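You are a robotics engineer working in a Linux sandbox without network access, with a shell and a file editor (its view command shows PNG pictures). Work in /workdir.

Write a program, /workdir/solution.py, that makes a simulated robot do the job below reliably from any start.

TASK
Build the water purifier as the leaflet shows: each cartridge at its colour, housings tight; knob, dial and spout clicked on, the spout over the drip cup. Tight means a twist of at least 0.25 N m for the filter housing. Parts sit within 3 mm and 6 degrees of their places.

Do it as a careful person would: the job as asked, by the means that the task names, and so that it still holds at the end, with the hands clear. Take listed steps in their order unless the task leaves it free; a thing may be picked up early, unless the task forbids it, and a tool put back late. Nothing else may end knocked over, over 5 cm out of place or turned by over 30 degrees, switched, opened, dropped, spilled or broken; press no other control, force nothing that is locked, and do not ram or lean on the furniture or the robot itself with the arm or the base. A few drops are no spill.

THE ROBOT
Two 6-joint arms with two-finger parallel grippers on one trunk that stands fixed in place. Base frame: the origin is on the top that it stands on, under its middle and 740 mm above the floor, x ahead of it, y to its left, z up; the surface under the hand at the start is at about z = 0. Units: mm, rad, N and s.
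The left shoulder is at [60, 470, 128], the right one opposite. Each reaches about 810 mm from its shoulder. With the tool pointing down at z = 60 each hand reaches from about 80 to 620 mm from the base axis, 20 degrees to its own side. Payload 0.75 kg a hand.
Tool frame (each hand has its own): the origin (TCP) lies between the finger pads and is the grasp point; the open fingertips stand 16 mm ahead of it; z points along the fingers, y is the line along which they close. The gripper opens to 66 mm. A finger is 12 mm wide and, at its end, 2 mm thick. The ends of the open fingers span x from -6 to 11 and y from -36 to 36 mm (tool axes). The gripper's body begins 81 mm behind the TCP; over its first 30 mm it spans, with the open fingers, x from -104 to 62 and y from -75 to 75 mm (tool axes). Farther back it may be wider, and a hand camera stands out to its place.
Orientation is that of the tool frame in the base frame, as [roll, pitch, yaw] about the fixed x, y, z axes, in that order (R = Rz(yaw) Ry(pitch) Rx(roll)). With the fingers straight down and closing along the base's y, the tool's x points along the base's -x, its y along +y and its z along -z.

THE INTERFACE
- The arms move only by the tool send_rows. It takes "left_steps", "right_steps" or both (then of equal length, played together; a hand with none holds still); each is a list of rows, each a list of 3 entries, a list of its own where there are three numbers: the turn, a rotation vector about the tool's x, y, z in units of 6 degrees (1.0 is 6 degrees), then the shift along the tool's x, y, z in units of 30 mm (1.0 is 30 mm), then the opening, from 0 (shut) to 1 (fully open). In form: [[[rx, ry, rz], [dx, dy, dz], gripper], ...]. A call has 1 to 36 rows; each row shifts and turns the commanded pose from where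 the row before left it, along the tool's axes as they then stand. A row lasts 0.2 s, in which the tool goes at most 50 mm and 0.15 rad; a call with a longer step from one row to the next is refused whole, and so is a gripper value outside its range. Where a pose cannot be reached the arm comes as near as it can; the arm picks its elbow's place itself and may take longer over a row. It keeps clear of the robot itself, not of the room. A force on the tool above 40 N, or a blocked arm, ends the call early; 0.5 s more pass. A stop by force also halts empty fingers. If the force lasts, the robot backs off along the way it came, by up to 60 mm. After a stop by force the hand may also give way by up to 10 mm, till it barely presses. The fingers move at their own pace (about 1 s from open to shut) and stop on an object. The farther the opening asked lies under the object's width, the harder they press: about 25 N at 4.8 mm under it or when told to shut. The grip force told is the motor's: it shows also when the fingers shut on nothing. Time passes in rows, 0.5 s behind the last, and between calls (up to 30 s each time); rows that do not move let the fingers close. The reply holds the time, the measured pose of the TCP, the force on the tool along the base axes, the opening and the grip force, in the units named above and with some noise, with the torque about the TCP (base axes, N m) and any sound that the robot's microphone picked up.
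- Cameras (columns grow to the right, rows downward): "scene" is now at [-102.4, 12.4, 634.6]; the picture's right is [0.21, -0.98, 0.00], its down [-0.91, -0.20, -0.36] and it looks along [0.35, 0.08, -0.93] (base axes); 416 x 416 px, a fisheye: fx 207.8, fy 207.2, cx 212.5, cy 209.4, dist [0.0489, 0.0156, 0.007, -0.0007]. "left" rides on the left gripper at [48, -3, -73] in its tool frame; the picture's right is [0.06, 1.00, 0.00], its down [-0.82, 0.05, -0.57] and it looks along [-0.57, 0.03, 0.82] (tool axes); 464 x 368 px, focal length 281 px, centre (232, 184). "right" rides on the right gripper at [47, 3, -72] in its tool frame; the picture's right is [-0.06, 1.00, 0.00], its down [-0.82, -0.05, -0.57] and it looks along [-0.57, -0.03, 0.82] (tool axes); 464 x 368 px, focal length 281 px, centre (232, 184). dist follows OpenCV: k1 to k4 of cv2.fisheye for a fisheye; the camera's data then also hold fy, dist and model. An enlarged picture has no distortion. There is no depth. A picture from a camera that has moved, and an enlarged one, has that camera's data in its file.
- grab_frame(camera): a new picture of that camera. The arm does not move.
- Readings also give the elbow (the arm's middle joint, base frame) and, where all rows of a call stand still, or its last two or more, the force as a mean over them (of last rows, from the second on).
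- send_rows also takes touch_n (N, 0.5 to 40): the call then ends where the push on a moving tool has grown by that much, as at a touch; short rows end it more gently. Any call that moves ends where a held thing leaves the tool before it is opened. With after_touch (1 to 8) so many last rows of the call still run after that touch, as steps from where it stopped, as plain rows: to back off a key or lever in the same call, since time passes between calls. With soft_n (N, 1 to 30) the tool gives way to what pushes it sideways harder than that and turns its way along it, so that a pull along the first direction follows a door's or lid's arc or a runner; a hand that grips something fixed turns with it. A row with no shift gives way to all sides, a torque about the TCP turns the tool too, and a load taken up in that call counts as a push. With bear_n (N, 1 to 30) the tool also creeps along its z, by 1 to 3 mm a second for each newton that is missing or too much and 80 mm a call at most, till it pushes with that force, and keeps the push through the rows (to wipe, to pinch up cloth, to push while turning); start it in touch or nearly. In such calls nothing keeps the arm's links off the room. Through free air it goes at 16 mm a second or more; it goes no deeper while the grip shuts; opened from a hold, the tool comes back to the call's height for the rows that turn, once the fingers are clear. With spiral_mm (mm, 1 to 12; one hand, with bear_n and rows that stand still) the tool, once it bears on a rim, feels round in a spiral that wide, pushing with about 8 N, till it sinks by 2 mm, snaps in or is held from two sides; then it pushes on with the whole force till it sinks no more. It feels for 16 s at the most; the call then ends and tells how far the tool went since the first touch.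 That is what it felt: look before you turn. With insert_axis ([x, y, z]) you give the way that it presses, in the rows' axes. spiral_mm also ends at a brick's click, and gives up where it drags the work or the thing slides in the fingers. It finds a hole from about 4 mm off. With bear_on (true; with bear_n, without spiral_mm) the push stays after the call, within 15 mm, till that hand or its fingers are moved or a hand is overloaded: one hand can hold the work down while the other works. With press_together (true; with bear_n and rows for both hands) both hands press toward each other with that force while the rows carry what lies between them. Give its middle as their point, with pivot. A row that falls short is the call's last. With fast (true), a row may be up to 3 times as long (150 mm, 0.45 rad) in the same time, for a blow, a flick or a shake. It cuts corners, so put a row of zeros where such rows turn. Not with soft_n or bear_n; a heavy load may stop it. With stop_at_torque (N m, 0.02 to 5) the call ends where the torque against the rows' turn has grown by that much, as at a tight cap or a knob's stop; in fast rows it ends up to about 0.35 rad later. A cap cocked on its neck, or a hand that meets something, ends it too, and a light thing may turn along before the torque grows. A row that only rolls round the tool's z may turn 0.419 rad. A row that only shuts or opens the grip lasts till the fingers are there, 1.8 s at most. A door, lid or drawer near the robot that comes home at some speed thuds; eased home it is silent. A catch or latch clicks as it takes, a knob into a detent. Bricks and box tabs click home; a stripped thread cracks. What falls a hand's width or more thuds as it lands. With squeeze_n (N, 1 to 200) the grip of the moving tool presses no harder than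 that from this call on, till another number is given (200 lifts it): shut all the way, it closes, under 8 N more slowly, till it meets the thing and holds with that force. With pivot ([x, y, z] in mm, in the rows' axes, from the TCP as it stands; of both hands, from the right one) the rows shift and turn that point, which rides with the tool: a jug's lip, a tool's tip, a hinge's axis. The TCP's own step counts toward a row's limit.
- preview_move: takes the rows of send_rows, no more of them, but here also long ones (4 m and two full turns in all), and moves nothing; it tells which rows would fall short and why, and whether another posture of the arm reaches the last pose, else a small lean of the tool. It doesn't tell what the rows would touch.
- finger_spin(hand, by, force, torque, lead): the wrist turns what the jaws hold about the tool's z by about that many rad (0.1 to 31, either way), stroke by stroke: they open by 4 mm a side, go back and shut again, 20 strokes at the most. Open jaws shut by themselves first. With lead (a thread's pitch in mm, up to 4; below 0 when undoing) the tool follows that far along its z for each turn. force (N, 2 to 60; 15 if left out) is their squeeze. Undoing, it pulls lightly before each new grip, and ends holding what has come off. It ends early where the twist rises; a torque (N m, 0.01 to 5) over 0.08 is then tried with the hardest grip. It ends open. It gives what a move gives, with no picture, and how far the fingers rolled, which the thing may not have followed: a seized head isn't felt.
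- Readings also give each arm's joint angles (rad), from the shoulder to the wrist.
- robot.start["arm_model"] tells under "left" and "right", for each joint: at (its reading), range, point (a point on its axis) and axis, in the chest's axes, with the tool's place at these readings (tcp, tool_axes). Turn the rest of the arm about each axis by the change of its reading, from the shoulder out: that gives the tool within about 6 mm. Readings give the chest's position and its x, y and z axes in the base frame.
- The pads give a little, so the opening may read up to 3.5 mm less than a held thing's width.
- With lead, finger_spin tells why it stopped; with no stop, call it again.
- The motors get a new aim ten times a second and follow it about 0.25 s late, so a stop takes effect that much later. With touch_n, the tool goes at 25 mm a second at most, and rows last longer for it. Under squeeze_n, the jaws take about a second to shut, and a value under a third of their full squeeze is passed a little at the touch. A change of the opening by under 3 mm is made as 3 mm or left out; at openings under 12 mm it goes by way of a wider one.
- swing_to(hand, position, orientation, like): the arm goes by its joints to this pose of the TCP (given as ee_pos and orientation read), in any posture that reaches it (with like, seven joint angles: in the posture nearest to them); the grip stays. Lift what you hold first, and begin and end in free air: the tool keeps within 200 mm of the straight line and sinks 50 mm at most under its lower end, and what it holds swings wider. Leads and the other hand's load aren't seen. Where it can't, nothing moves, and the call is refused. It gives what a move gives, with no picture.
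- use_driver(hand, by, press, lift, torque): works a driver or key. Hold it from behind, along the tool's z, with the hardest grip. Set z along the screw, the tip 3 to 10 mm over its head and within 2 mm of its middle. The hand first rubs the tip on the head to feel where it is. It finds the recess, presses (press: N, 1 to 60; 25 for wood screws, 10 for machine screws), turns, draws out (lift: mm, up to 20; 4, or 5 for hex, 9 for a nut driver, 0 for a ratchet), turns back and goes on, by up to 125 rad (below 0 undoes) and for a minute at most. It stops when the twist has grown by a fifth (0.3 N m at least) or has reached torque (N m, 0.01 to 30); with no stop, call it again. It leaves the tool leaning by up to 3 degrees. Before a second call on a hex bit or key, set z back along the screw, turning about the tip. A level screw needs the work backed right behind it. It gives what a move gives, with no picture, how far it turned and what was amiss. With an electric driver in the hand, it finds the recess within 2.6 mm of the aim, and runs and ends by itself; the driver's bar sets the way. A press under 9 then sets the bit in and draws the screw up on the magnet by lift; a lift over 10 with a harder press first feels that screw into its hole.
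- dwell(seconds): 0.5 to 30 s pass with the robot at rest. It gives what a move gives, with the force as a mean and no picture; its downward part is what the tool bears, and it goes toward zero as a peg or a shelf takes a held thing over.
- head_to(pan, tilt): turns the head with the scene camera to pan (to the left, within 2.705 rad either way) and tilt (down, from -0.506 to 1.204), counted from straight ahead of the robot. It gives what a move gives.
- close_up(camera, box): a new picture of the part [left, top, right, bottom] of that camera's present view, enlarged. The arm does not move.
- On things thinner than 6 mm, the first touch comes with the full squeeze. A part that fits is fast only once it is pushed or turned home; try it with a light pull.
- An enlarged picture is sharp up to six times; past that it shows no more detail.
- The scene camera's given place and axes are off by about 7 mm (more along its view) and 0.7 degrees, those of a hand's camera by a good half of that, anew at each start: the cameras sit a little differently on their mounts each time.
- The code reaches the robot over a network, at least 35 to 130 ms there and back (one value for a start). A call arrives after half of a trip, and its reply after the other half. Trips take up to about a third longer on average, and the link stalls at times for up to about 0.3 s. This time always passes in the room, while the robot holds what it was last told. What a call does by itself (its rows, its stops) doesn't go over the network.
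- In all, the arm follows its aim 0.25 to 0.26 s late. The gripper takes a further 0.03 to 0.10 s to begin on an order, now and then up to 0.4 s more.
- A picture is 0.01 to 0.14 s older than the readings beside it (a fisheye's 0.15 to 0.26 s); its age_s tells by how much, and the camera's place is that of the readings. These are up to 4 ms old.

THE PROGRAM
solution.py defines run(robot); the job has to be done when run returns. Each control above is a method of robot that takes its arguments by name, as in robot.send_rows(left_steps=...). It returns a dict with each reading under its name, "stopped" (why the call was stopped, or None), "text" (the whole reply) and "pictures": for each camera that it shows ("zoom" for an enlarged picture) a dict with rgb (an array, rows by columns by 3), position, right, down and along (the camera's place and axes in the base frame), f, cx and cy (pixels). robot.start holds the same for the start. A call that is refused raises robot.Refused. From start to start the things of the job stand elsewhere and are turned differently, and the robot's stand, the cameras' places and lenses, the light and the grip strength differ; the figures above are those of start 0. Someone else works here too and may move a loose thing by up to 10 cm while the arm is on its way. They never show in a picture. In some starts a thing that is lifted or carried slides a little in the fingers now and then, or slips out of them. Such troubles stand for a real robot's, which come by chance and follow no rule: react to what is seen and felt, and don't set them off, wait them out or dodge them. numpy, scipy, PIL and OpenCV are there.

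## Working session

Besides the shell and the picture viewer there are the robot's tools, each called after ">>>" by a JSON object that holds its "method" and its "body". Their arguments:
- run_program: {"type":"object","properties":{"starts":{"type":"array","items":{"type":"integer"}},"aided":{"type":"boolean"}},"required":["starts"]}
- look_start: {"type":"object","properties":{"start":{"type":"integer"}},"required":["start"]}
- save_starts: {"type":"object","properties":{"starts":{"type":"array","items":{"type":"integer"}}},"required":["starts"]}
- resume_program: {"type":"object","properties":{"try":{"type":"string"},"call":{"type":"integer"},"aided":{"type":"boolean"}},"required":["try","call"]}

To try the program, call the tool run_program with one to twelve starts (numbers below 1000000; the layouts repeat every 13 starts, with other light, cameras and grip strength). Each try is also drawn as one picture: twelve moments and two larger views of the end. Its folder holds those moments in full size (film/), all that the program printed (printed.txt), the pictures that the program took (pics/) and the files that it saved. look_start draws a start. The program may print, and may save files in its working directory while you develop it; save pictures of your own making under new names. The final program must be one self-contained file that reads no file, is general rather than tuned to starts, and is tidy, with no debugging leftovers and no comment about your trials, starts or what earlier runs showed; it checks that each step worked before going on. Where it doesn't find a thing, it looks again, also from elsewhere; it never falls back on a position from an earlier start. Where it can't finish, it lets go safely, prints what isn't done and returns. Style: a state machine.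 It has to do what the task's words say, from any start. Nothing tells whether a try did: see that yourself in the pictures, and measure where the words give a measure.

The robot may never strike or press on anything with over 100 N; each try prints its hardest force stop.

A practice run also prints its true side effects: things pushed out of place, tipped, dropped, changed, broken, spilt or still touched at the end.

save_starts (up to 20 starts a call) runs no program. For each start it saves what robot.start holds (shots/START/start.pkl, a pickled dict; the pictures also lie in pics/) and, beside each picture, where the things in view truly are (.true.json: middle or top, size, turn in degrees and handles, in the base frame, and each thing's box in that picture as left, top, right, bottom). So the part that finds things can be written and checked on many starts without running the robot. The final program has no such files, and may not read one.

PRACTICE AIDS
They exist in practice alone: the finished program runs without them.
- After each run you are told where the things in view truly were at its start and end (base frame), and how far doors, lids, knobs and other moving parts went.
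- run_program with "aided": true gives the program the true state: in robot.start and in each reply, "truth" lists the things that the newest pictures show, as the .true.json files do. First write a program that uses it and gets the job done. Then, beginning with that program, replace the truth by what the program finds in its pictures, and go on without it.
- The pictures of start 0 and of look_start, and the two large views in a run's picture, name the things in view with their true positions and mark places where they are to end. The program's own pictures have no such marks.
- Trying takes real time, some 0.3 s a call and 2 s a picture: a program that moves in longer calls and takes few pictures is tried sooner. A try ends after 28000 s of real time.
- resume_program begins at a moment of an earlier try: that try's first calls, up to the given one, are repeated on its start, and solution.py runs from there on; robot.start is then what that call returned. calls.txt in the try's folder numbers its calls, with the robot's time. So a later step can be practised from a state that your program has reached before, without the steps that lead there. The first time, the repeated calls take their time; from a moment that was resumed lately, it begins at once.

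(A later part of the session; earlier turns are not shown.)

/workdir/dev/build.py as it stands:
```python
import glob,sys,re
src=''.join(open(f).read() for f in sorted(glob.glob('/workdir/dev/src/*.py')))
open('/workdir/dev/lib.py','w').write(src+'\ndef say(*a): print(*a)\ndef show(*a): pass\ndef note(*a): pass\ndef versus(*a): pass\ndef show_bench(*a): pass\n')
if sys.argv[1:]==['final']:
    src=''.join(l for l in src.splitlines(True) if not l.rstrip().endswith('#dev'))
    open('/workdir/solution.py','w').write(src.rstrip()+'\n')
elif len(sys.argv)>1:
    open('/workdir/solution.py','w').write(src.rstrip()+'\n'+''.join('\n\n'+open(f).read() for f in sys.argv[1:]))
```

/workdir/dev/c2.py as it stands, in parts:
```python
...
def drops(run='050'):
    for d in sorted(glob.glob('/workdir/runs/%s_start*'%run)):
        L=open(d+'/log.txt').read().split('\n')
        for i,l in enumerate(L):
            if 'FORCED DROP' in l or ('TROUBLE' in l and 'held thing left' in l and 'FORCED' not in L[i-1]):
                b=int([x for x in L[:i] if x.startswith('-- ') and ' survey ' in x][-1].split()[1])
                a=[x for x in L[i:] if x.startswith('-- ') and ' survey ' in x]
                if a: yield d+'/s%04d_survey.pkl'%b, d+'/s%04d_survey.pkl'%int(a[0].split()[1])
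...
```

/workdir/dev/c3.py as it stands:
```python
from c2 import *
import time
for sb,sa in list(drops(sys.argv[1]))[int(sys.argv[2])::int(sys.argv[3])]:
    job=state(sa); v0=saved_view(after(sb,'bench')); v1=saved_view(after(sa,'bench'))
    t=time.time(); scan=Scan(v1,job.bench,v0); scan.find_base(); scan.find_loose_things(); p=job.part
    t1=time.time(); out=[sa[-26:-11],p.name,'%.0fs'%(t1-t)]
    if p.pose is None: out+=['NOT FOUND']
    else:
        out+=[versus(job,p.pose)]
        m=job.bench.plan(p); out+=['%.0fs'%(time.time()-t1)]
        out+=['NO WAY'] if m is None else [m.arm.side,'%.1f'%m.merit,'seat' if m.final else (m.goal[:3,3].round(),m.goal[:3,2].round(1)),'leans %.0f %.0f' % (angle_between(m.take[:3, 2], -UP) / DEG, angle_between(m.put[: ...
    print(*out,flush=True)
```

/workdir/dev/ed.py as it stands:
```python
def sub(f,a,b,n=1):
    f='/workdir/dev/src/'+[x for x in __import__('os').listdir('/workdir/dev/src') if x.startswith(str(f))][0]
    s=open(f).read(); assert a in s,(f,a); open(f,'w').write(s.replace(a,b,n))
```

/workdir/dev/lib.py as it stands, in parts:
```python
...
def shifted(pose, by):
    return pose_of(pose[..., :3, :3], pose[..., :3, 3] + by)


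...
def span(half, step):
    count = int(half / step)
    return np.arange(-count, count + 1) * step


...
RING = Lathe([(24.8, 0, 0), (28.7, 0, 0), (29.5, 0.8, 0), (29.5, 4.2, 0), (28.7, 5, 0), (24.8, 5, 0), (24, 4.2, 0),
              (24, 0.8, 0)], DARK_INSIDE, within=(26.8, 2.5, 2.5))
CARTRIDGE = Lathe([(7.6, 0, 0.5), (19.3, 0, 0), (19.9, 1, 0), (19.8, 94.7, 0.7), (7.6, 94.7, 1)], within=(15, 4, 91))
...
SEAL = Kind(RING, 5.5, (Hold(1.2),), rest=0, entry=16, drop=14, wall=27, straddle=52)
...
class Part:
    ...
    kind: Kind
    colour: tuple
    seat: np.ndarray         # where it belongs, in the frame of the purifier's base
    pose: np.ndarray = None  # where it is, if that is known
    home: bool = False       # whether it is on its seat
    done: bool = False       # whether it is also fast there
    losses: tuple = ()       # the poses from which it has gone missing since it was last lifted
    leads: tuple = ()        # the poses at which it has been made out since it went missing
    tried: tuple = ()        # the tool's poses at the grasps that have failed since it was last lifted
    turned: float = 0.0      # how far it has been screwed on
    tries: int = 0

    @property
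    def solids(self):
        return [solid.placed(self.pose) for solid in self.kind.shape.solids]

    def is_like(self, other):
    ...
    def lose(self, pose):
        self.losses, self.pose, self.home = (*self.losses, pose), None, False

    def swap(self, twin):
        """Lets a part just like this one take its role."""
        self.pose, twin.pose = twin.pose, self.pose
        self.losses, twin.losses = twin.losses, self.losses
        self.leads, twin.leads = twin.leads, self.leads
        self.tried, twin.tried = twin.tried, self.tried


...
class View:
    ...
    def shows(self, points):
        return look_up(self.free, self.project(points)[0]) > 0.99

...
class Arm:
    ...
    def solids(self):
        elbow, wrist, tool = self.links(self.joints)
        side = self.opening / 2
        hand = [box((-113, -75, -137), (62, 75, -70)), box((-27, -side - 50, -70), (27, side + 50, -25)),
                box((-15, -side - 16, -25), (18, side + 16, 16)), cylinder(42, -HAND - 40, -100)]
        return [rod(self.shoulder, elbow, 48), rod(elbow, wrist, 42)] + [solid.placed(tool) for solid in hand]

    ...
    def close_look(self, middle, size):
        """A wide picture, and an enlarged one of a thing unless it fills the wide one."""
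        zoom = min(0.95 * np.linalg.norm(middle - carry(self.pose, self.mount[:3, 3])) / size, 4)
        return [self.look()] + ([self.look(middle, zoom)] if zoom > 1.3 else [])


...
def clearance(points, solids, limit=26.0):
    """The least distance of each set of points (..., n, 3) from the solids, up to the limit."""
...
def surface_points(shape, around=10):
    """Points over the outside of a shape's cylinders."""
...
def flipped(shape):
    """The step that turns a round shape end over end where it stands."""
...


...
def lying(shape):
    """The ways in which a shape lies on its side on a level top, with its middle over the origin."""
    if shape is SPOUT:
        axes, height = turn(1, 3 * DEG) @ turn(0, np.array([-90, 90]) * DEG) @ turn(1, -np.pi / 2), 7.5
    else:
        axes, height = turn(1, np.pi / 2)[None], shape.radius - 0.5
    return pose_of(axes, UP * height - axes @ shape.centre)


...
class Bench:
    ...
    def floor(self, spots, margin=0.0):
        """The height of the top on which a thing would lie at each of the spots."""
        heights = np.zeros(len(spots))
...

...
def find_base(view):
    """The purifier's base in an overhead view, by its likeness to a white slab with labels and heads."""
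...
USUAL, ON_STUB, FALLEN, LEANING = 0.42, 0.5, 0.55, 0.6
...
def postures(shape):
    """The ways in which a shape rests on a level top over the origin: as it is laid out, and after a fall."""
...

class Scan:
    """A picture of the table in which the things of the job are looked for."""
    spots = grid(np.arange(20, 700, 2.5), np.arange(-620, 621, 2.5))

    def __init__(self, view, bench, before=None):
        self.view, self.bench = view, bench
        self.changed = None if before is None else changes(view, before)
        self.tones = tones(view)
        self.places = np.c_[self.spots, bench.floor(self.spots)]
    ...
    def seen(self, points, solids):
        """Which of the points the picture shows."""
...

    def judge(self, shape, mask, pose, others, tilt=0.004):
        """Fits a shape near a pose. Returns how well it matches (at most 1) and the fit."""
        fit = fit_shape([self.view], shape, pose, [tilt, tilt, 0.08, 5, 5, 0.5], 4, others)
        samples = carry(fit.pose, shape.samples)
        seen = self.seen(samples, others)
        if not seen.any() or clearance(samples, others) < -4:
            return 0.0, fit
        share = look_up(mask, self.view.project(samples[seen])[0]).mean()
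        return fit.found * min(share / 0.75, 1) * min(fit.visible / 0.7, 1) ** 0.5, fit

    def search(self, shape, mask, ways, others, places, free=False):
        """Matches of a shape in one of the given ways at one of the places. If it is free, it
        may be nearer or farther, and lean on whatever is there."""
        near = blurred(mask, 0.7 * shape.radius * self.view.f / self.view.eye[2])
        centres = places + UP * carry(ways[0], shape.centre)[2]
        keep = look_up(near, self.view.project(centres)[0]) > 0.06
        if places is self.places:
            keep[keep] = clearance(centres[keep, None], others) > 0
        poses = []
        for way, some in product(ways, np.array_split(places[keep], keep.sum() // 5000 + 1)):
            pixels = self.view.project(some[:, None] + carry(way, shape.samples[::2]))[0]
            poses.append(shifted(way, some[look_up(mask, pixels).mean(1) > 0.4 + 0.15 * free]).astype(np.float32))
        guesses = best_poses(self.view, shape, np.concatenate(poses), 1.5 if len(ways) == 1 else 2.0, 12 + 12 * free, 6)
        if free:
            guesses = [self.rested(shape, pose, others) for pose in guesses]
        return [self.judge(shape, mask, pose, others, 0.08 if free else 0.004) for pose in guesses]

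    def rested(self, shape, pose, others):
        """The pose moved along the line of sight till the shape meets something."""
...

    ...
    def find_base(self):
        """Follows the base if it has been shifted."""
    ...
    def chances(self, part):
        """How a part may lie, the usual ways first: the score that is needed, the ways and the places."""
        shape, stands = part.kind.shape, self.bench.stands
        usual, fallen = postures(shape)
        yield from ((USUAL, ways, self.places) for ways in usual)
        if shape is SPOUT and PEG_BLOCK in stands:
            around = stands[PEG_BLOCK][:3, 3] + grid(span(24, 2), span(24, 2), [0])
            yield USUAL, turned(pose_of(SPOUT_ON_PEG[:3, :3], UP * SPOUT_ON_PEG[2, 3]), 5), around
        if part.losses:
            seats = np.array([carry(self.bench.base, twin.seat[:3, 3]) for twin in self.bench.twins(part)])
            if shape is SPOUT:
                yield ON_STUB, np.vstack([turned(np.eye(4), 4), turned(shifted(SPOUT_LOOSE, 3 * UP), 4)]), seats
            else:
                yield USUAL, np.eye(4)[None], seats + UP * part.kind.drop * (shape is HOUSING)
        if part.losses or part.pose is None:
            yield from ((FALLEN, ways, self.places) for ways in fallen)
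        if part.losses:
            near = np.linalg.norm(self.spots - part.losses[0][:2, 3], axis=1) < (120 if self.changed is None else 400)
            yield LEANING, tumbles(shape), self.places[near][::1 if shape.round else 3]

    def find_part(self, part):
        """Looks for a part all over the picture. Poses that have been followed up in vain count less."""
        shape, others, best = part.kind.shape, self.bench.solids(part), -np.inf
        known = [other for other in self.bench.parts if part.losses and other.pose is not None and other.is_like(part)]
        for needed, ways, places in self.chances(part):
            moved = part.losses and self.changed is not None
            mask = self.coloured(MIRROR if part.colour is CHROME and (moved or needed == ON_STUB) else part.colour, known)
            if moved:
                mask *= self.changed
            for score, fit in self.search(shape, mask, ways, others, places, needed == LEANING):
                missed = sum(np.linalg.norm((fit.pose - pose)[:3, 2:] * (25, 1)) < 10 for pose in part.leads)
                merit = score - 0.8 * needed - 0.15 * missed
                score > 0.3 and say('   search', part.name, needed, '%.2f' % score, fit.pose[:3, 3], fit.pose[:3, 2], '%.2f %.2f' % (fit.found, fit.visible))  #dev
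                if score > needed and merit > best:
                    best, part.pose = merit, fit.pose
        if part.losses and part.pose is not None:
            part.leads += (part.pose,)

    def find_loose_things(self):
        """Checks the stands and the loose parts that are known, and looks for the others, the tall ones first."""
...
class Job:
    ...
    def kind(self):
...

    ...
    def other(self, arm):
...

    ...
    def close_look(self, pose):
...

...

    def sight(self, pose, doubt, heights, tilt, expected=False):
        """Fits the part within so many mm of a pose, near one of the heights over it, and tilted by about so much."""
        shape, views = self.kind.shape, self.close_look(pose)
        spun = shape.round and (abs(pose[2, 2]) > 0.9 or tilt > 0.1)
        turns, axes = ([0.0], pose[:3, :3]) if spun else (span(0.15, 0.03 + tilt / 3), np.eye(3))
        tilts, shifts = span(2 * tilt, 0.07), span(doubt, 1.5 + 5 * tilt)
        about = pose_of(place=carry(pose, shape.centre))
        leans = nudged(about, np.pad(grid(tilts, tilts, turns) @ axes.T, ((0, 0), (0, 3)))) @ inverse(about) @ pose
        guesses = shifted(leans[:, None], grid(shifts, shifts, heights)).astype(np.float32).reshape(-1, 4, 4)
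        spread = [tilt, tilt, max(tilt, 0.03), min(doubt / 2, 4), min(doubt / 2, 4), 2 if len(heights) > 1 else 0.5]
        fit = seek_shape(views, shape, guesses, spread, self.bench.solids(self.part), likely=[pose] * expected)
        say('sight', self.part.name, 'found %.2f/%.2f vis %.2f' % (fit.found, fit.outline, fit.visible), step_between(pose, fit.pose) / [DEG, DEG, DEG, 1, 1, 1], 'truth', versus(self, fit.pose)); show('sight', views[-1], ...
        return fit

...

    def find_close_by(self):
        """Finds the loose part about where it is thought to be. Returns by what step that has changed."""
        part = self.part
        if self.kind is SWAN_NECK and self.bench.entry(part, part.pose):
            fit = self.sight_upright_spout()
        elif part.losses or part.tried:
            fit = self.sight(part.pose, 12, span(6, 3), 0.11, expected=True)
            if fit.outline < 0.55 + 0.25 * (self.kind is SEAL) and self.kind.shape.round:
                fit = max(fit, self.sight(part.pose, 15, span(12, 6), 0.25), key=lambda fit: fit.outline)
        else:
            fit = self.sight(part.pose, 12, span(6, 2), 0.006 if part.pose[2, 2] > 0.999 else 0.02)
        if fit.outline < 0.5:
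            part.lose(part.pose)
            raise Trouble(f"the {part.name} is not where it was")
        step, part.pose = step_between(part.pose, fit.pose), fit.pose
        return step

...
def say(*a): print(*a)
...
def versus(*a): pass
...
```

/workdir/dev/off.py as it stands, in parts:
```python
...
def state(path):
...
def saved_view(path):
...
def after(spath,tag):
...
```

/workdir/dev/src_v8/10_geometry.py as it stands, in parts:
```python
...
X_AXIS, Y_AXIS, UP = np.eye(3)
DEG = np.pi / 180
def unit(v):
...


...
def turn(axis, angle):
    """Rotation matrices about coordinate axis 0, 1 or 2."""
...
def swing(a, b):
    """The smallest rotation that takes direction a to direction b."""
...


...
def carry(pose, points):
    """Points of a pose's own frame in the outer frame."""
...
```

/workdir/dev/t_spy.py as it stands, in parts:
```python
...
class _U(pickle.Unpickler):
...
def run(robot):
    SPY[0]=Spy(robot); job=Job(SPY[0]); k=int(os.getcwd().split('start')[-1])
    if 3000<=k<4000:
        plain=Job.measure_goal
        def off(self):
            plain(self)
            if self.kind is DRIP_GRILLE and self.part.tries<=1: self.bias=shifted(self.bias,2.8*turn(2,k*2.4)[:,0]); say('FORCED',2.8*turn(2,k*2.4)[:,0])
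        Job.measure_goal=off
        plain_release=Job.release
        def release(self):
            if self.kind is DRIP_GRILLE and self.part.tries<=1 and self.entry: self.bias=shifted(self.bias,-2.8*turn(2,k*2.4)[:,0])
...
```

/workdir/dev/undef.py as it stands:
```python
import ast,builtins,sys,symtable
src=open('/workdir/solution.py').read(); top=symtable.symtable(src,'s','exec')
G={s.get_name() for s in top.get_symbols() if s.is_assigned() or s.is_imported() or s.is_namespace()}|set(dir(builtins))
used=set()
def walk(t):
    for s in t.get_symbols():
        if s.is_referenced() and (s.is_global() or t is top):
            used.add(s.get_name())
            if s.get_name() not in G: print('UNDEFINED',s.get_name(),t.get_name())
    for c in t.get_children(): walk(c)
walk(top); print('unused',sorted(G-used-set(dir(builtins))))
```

View /tmp/a.png

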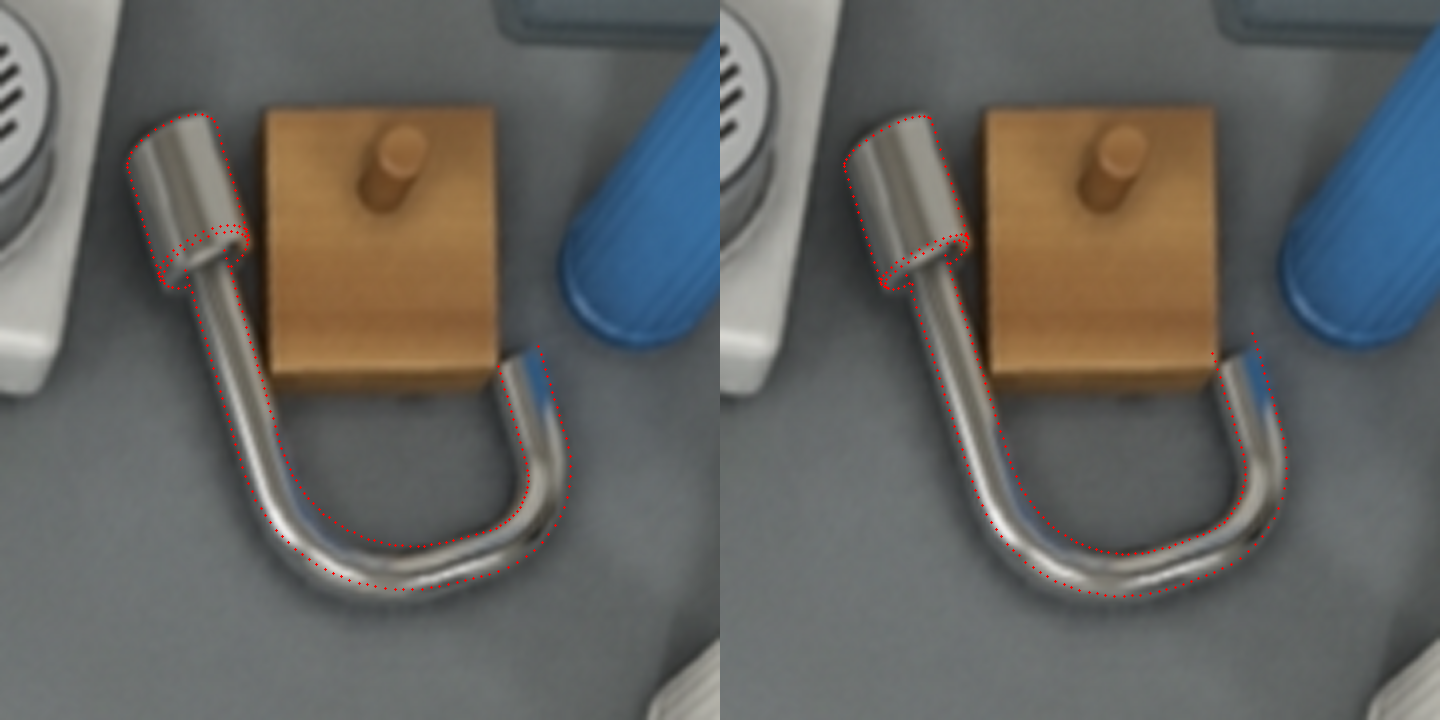

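```bash
cd /workdir/dev; grep -n "def swing" -A8 src/10_geometry.py; grep -n "def hides" -B12 -A22 src/10_geometry.py | head -70; cat > e.py <<'EOF'
from ed import sub
sub(55,'''        axes, height = turn(1, 3 * DEG) @ turn(0, np.array([-90, 90]) * DEG) @ turn(1, -np.pi / 2), 7.5
''','''        axes, height = np.array([swing(unit(np.array([-0.05, side, -0.065])), UP) for side in (-1, 1)]), 7.5
''')
sub(65,'''            yield from ((FALLEN, ways, self.places) for ways in fallen)
''','''            yield from ((FALLEN, ways, self.places if shape.round else self.places * (1, 1, 0)) for ways in fallen)
''')
sub(65,'''            guesses = [self.rested(shape, pose, others) for pose in guesses]
''','''            guesses = [self.rested(shape, pose, others) for pose in guesses]
            guesses = [pose for pose in guesses if clearance(carry(pose, surface_points(shape, 24)), others) < 7]
''')
sub(65,'''        """Looks for a part all over the picture. Poses that have been followed up in vain count less."""
        shape, others, best = part.kind.shape, self.bench.solids(part), -np.inf
''','''        """Looks for a part all over the picture. Poses that have been followed up in vain count less."""
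        shape, others, matches = part.kind.shape, self.bench.solids(part), []
''')
sub(65,'''                if score > needed and merit > best:
                    best, part.pose = merit, fit.pose
        if part.losses and part.pose is not None:
            part.leads += (part.pose,)
''','''                if score > needed * (0.8 if moved else 1):
                    matches.append((merit, fit.pose))
        if matches:
            poses = [pose for _, pose in sorted(matches, key=lambda match: -match[0])]
            part.pose, part.rivals = poses[0], distinct(shape, poses)[1:8] * bool(part.losses)
            part.leads += (part.pose,) * bool(part.losses)
''')
sub(65,'''class Scan:''','''def distinct(shape, poses):
    """Of the poses near the first one, those that are unlike all before them."""
    kept = []
    for pose in poses:
        gaps = [(np.linalg.norm(carry(pose, shape.centre) - carry(other, shape.centre)),
                 abs(pose[:3, 2] @ other[:3, 2])) for other in kept]
        if not gaps or gaps[0][0] < 50 and all(gap > 8 or parallel < 0.97 for gap, parallel in gaps):
            kept.append(pose)
    return kept


class Scan:''')
sub(20,'''    tried: tuple = ()  ''','''    rivals: tuple = ()       # other poses that would explain the picture in which it has been made out
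    fallen: bool = False     # whether it has ever gone missing
    tried: tuple = ()  ''')
sub(20,'''        self.losses, self.pose, self.home = (*self.losses, pose), None, False
''','''        self.losses, self.pose, self.home, self.fallen = (*self.losses, pose), None, False, True
''')
sub(20,'''        self.pose, twin.pose = twin.pose, self.pose
        self.losses, twin.losses = twin.losses, self.losses
        self.leads, twin.leads = twin.leads, self.leads
        self.tried, twin.tried = twin.tried, self.tried
''','''        for name in ("pose", "losses", "leads", "rivals", "fallen", "tried"):
            vars(self)[name], vars(twin)[name] = getattr(twin, name), getattr(self, name)
''')
EOF
python3 e.py
(timeout 550 python3 c3.py 050 0 2 > /tmp/o1 2>&1 &) ; timeout 550 python3 c3.py 050 1 2 > /tmp/o2 2>&1; sleep 15; sort /tmp/o1 /tmp/o2
```

```text
55:def swing(a, b):
56-    """The smallest rotation that takes direction a to direction b."""
57-    return rotation(unit(np.cross(a, b)) * angle_between(a, b))
58-
59-
60-def pose_of(axes=np.eye(3), place=(0, 0, 0)):
61-    axes, place = np.asarray(axes, float), np.asarray(place, float)
62-    pose = np.zeros(np.broadcast_shapes(axes.shape[:-2], place.shape[:-1]) + (4, 4))
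63-    pose[..., :3, :3], pose[..., :3, 3], pose[..., 3, 3] = axes, place, 1
109-    half: tuple
110-
111-    def placed(self, pose):
112-        return Solid(pose @ self.pose, self.half)
113-
114-    def distance(self, points):
115-        p = np.abs((points - self.pose[:3, 3]) @ self.pose[:3, :3])
116-        if len(self.half) == 2:
117-            p = np.stack([np.hypot(p[..., 0], p[..., 1]), p[..., 2]], -1)
118-        d = p - self.half
119-        return np.linalg.norm(np.maximum(d, 0), axis=-1) + np.minimum(d.max(-1), 0)
120-
121:    def hides(self, points, eye, margin):
122-        """Whether the lines of sight from the eye to the points pass through the solid."""
123-        back = inverse(self.pose)
124-        p = carry(back, points)
125-        d = carry(back, eye) - p
126-        d[np.abs(d) < 1e-9] = 1e-9
127-        half = np.add(self.half, margin)
128-        flat = slice(2, 3) if len(half) == 2 else slice(0, 3)
129-        limit = half[-1:] if len(half) == 2 else half
130-        a, b = (-limit - p[:, flat]) / d[:, flat], (limit - p[:, flat]) / d[:, flat]
131-        enter, leave = np.minimum(a, b).max(1), np.maximum(a, b).min(1)
132-        if len(half) == 2:
133-            dd = (d[:, :2] ** 2).sum(1)
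134-            middle = -(p[:, :2] * d[:, :2]).sum(1) / dd
135-            chord = middle ** 2 - ((p[:, :2] ** 2).sum(1) - half[0] ** 2) / dd
136-            root = np.sqrt(np.maximum(chord, 0))
137-            enter, leave = np.maximum(enter, middle - root), np.minimum(leave, middle + root)
138-        return (np.maximum(enter, 0) < leave) & (leave < 1)
139-
140-
141-def cylinder(radius, low, high, at=(0, 0)):
142-    return Solid(pose_of(place=(*at, (low + high) / 2)), (radius, (high - low) / 2))
143-
start4000/s0080 month dial 2s [  1.    0.5  -0.    0.  180. ] 0s right 1.2 seat leans 16 16
start4001/s0080 month dial 2s [  1.8   1.2  -0.    0.  180. ] 0s right 1.5 seat leans 24 24
start4002/s0084 month dial 2s [ 2.  -0.8 -0.   0.   0. ] 0s left 1.3 seat leans 24 24
start4002/s0172 flow knob 2s [ 2.1 -0.1  0.1 90.  90. ] 13s left -5.1 seat leans 45 48
start4002/s0253 drip cup 9s [ 1.7  0.8 -0.1  0.1  0. ] 0s right 1.6 seat leans 8 8
start4002/s0321 drip grille 3s [ 0.6  0.1 -0.6  0.   0. ] 18s right -3.5 seat leans 24 24
start4002/s0381 spout collar 3s [ 1.6  0.3 -0.   0.   0. ] 12s right -3.0 seat leans 24 24
start4002/s0439 spout 5s [  8.2  -3.5 -10.   99.6  94. ] 4s NO WAY
start4003/s0081 month dial 2s [-3.9  1.8  0.1  0.   0. ] 0s right 1.9 seat leans 16 16
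start4003/s0173 flow knob 2s [-2.2  1.2 -0.   0.   0. ] 0s left 1.5 seat leans 31 31
start4003/s0311 drip cup 3s [-0.5  0.7  0.   0.1  0. ] 0s left 2.0 seat leans 16 16
start4003/s0354 drip grille 2s [ 1.2  0.9 -0.6  0.   0. ] 0s left 2.2 seat leans 0 0
start4003/s0415 spout collar 4s [ -1.2  -3.9   1.2 146.9 142. ] 12s left 1.1 (array([434., 324.,  18.]), array([-0.7, -0.7,  0. ])) leans 15 42
start4004/s0082 month dial 3s [-21.6  -2.6  26.3  79.1  90. ] 14s left 0.8 (array([365., 185.,  19.]), array([ 0.7, -0.7,  0. ])) leans 18 15
start4005/s0074 month dial 3s [ 0.4 -0.3 -0.8 90.  90. ] 0s right 1.4 seat leans 53 37
start4006/s0085 month dial 2s [ 2.8 -1.5 -0.   0.   0. ] 1s right 0.8 seat leans 16 16
start4006/s0162 flow knob 2s [ 2.8  0.3  0.1 89.8 90. ] 13s right -4.7 (array([ 423., -147.,   14.]), array([0.7, 0.7, 0. ])) leans 5 5
start4007/s0075 month dial 2s [ 0.2  0.9 -0.   0.   0. ] 0s right 1.6 seat leans 24 24
start4007/s0165 flow knob 2s [1.7 1.1 0.1 0.1 0. ] 0s right 1.9 seat leans 16 16
start4007/s0259 drip cup 3s [ 2.6  1.5 -0.   0.2  0. ] 0s right 1.7 seat leans 16 16
start4007/s0367 drip grille 3s [-7.5  1.2 16.  90.   7. ] 18s left -5.0 seat leans 45 48
start4007/s0477 spout collar 3s [  1.9   2.1   0.    0.1 180. ] 0s left 1.7 seat leans 16 16
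```

```bash
cd /workdir/dev; cat > e.py <<'EOF'
from ed import sub
sub(65,'''        if not seen.any() or clearance(samples, others) < -4:
''','''        if not seen.any() or min(clearance(samples, others), samples[:, 2].min()) < -4:
''')
sub(65,'''def distinct(shape, poses):''','''def settled(bench, shape, pose):
    """The pose nearest to this one in which a shape rests on a level top."""
    ways, middle = np.concatenate(sum(postures(shape), [])), carry(pose, shape.centre)[:2]
    if shape in (RING, CARTRIDGE):
        ways = np.concatenate([ways, ways @ flipped(shape)])
    likeness = (ways * pose)[:, :3, 2 * shape.round:3].sum((1, 2))
    return shifted(ways[likeness.argmax()], np.r_[middle, bench.floor(middle[None])])


def distinct(shape, poses):''')
sub(80,'''    def sight(self, pose, doubt, heights, tilt, expected=False):
        """Fits the part within so many mm of a pose, near one of the heights over it, and tilted by about so much."""
        shape, views = self.kind.shape, self.close_look(pose)
''','''    def sight(self, pose, doubt, heights, tilt, expected=False, views=None):
        """Fits the part within so many mm of a pose, near one of the heights over it, and tilted by about so much."""
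        shape, views = self.kind.shape, views or self.close_look(pose)
''')
sub(80,'''            fit = self.sight(part.pose, 12, span(6, 3), 0.11, expected=True)
            if fit.outline < 0.55 + 0.25 * (self.kind is SEAL) and self.kind.shape.round:
                fit = max(fit, self.sight(part.pose, 15, span(12, 6), 0.25), key=lambda fit: fit.outline)
''','''            fit = self.sight_fallen()
''')
sub(80,'''    def find_close_by(self):''','''    def sight_fallen(self):
        """Fits a part that may lie anyhow. It is taken to rest on a level top unless it clearly leans."""
        part, shape, views = self.part, self.kind.shape, self.close_look(self.part.pose)
        poses, part.rivals = [part.pose, *part.rivals], ()

        def merit(fit):
            return (0.7 * fit.outline + 0.3 * fit.found) * min(fit.visible / 0.3, 1) ** 0.5

        level = max((self.sight(pose, 12, [0], 0.012, views=views)
                     for pose in distinct(shape, [settled(self.bench, shape, pose) for pose in poses])), key=merit)
        fits = [self.sight(pose, 12, span(6, 3), 0.11, True, views) for pose in poses]
        if max(map(merit, [level, *fits])) < 0.55 + 0.25 * (shape is RING) and shape.round:
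            fits.append(self.sight(part.pose, 15, span(12, 6), 0.25, views=views))
        leaning = max(fits, key=merit)
        say('fallen: level %.2f leaning %.2f' % (merit(level), merit(leaning)), versus(self, level.pose), versus(self, leaning.pose))  #dev
        return level if merit(level) > merit(leaning) - 0.1 else leaning

    def find_close_by(self):''')
EOF
python3 e.py
cat > c6.py <<'EOF'
from c2 import *
import off,time
for sb,sa in list(drops(sys.argv[1]))[int(sys.argv[2])::int(sys.argv[3])]:
    d=os.path.dirname(sa); n=int(os.path.basename(sa)[1:5])
    job=state(sa); v0=saved_view(after(sb,'bench')); v1=saved_view(after(sa,'bench'))
    scan=Scan(v1,job.bench,v0); scan.find_base(); scan.find_loose_things(); p=job.part
    if p.pose is None: continue
    v=saved_view(after(sa,'sight'))
    if not v.shows(carry(p.pose,p.kind.shape.centre)[None])[0]: print(sa[-26:-11],p.name,'no view'); continue
    job.close_look=lambda pose:[v]
    off.say=lambda *a: print(sa[-26:-11],p.name,len(p.rivals),*a) if a[0].startswith('fallen') else 0
    t=time.time(); n=len(p.rivals); job.sight_fallen(); print('      ',n,'rivals %.0f s'%(time.time()-t))
EOF
(timeout 550 python3 c6.py 050 0 2 > /tmp/o1 2>&1 &) ; timeout 550 python3 c6.py 050 1 2 > /tmp/o2 2>&1; sleep 15; cat /tmp/o1 /tmp/o2 | sed -z 's/\n       / /g' | sort
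```

```text
start4001/s0080 month dial 0 fallen: level 0.84 leaning 0.83 [  1.    2.4   1.8   0.3 180. ] [  1.5   2.2   2.4   0.8 180. ] 2 rivals 2 s
start4002/s0172 flow knob 0 fallen: level 0.82 leaning 0.84 [ 1.2  0.4  0.8 89.9 90. ] [ 1.2  0.9  1.6 90.5 90. ] 2 rivals 2 s
start4002/s0321 drip grille 0 fallen: level 0.89 leaning 0.87 [ 2.2  0.2 -1.6  0.2  0. ] [ 2.6  0.2 -1.9  0.1  0. ] 7 rivals 4 s
start4002/s0439 spout no view
start4003/s0173 flow knob 0 fallen: level 0.67 leaning 0.73 [ -2.3   0.5  -0.1 179.5   0. ] [ -1.2   2.3  -5.1 173.3   0. ] 5 rivals 3 s
start4003/s0354 drip grille 0 fallen: level 1.00 leaning 1.00 [-1.4  0.3 -2.1  0.6  0. ] [-1.4  0.3 -2.2  0.3  0. ] 3 rivals 2 s
start4004/s0082 month dial 0 fallen: level 0.98 leaning 0.99 [-1.6 -2.4 -0.6 90.5 90. ] [-1.3 -2.2 -0.3 91.  90. ] 7 rivals 4 s
start4006/s0085 month dial 0 fallen: level 0.86 leaning 0.90 [ 3.4 -0.6  1.5  0.2  0. ] [ 3.6 -0.6  1.9  0.2  0. ] 2 rivals 2 s
start4007/s0075 month dial 0 fallen: level 0.93 leaning 0.93 [1.5 0.9 0.7 0.4 0. ] [1.6 0.8 0.9 0.5 0. ] 1 rivals 1 s
start4007/s0259 drip cup 0 fallen: level 0.83 leaning 0.79 [1.  3.2 1.1 0.6 0. ] [1.1 3.2 0.9 0.6 0. ] 4 rivals 3 s
start4007/s0477 spout collar no view
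```

```bash
cd /workdir/dev; cat /tmp/o1 | tail -30 | cut -c1-160
```

```text
start4000/s0080 month dial 0 fallen: level 0.72 leaning 0.73 [ -1.2   1.9   1.5   0.6 180. ] [ -2.3  -0.1   4.8   0.6 180. ]
       2 rivals 2 s
start4002/s0084 month dial 0 fallen: level 0.91 leaning 0.93 [ 1.5 -0.6  1.   0.3  0. ] [ 1.7 -0.6  1.2  0.3  0. ]
       1 rivals 1 s
start4002/s0253 drip cup 0 fallen: level 0.93 leaning 0.95 [  3.2   1.3   0.5 179.9   0. ] [  2.7   1.2   1.7 173.5   0. ]
       7 rivals 4 s
start4002/s0381 spout collar 0 fallen: level 0.83 leaning 0.80 [2.2 0.4 0.  0.4 0. ] [2.1 0.3 0.3 0.7 0. ]
       7 rivals 4 s
start4003/s0081 month dial 0 fallen: level 0.55 leaning 0.49 [-1.4 -1.6 -0.7  0.1  0. ] [-1.7 -1.2 -0.1  4.8  0. ]
       3 rivals 2 s
start4003/s0311 drip cup 0 fallen: level 0.73 leaning 0.76 [-1.1  1.2 -0.8  0.1  0. ] [-1.   1.  -1.2  0.3  0. ]
       7 rivals 4 s
start4003/s0415 spout collar no view
start4005/s0074 month dial 0 fallen: level 0.82 leaning 0.79 [ 0.2 -1.7 -2.1 90.2 90. ] [ 0.7 -2.  -1.5 83.5 90. ]
       7 rivals 3 s
start4006/s0162 flow knob 0 fallen: level 0.94 leaning 0.97 [ 3.5  0.3  1.4 89.8 90. ] [ 3.8  0.2  2.8 90.3 90. ]
       3 rivals 2 s
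start4007/s0165 flow knob 0 fallen: level 0.62 leaning 0.80 [0.1 2.6 1.1 0.5 0. ] [-0.8  1.8  4.   0.6  0. ]
       3 rivals 2 s
start4007/s0367 drip grille no view
start4007/s0604 spout 0 fallen: level 0.66 leaning 0.75 [ 3.  -0.6 -1.4 94.7 94. ] [ 0.3 -0.2  4.5 90.5 94. ]
       5 rivals 5 s
```

```bash
cd /workdir/dev; cat > e.py <<'EOF'
from ed import sub
sub(80,"self.sight(pose, 12, [0], 0.012, views=views)","self.sight(pose, 12, span(2, 2), 0.012, views=views)")
sub(65,"abs(pose[:3, 2] @ other[:3, 2]))","pose[:3, 2] @ other[:3, 2])")
sub(65,"distinct(shape, poses)[1:8]","distinct(shape, poses)[1:10]")
EOF
python3 e.py; sed -i 's/^    if 3000<=k<4000:/    if k>=4000: globals()["MOST_TRIES"]=14\n    if 3000<=k<4000:/' t_spy.py
python3 build.py t_spy.py && python3 undef.py
```

```text
unused ['io', 'load_state', 'run', 'sys']
```

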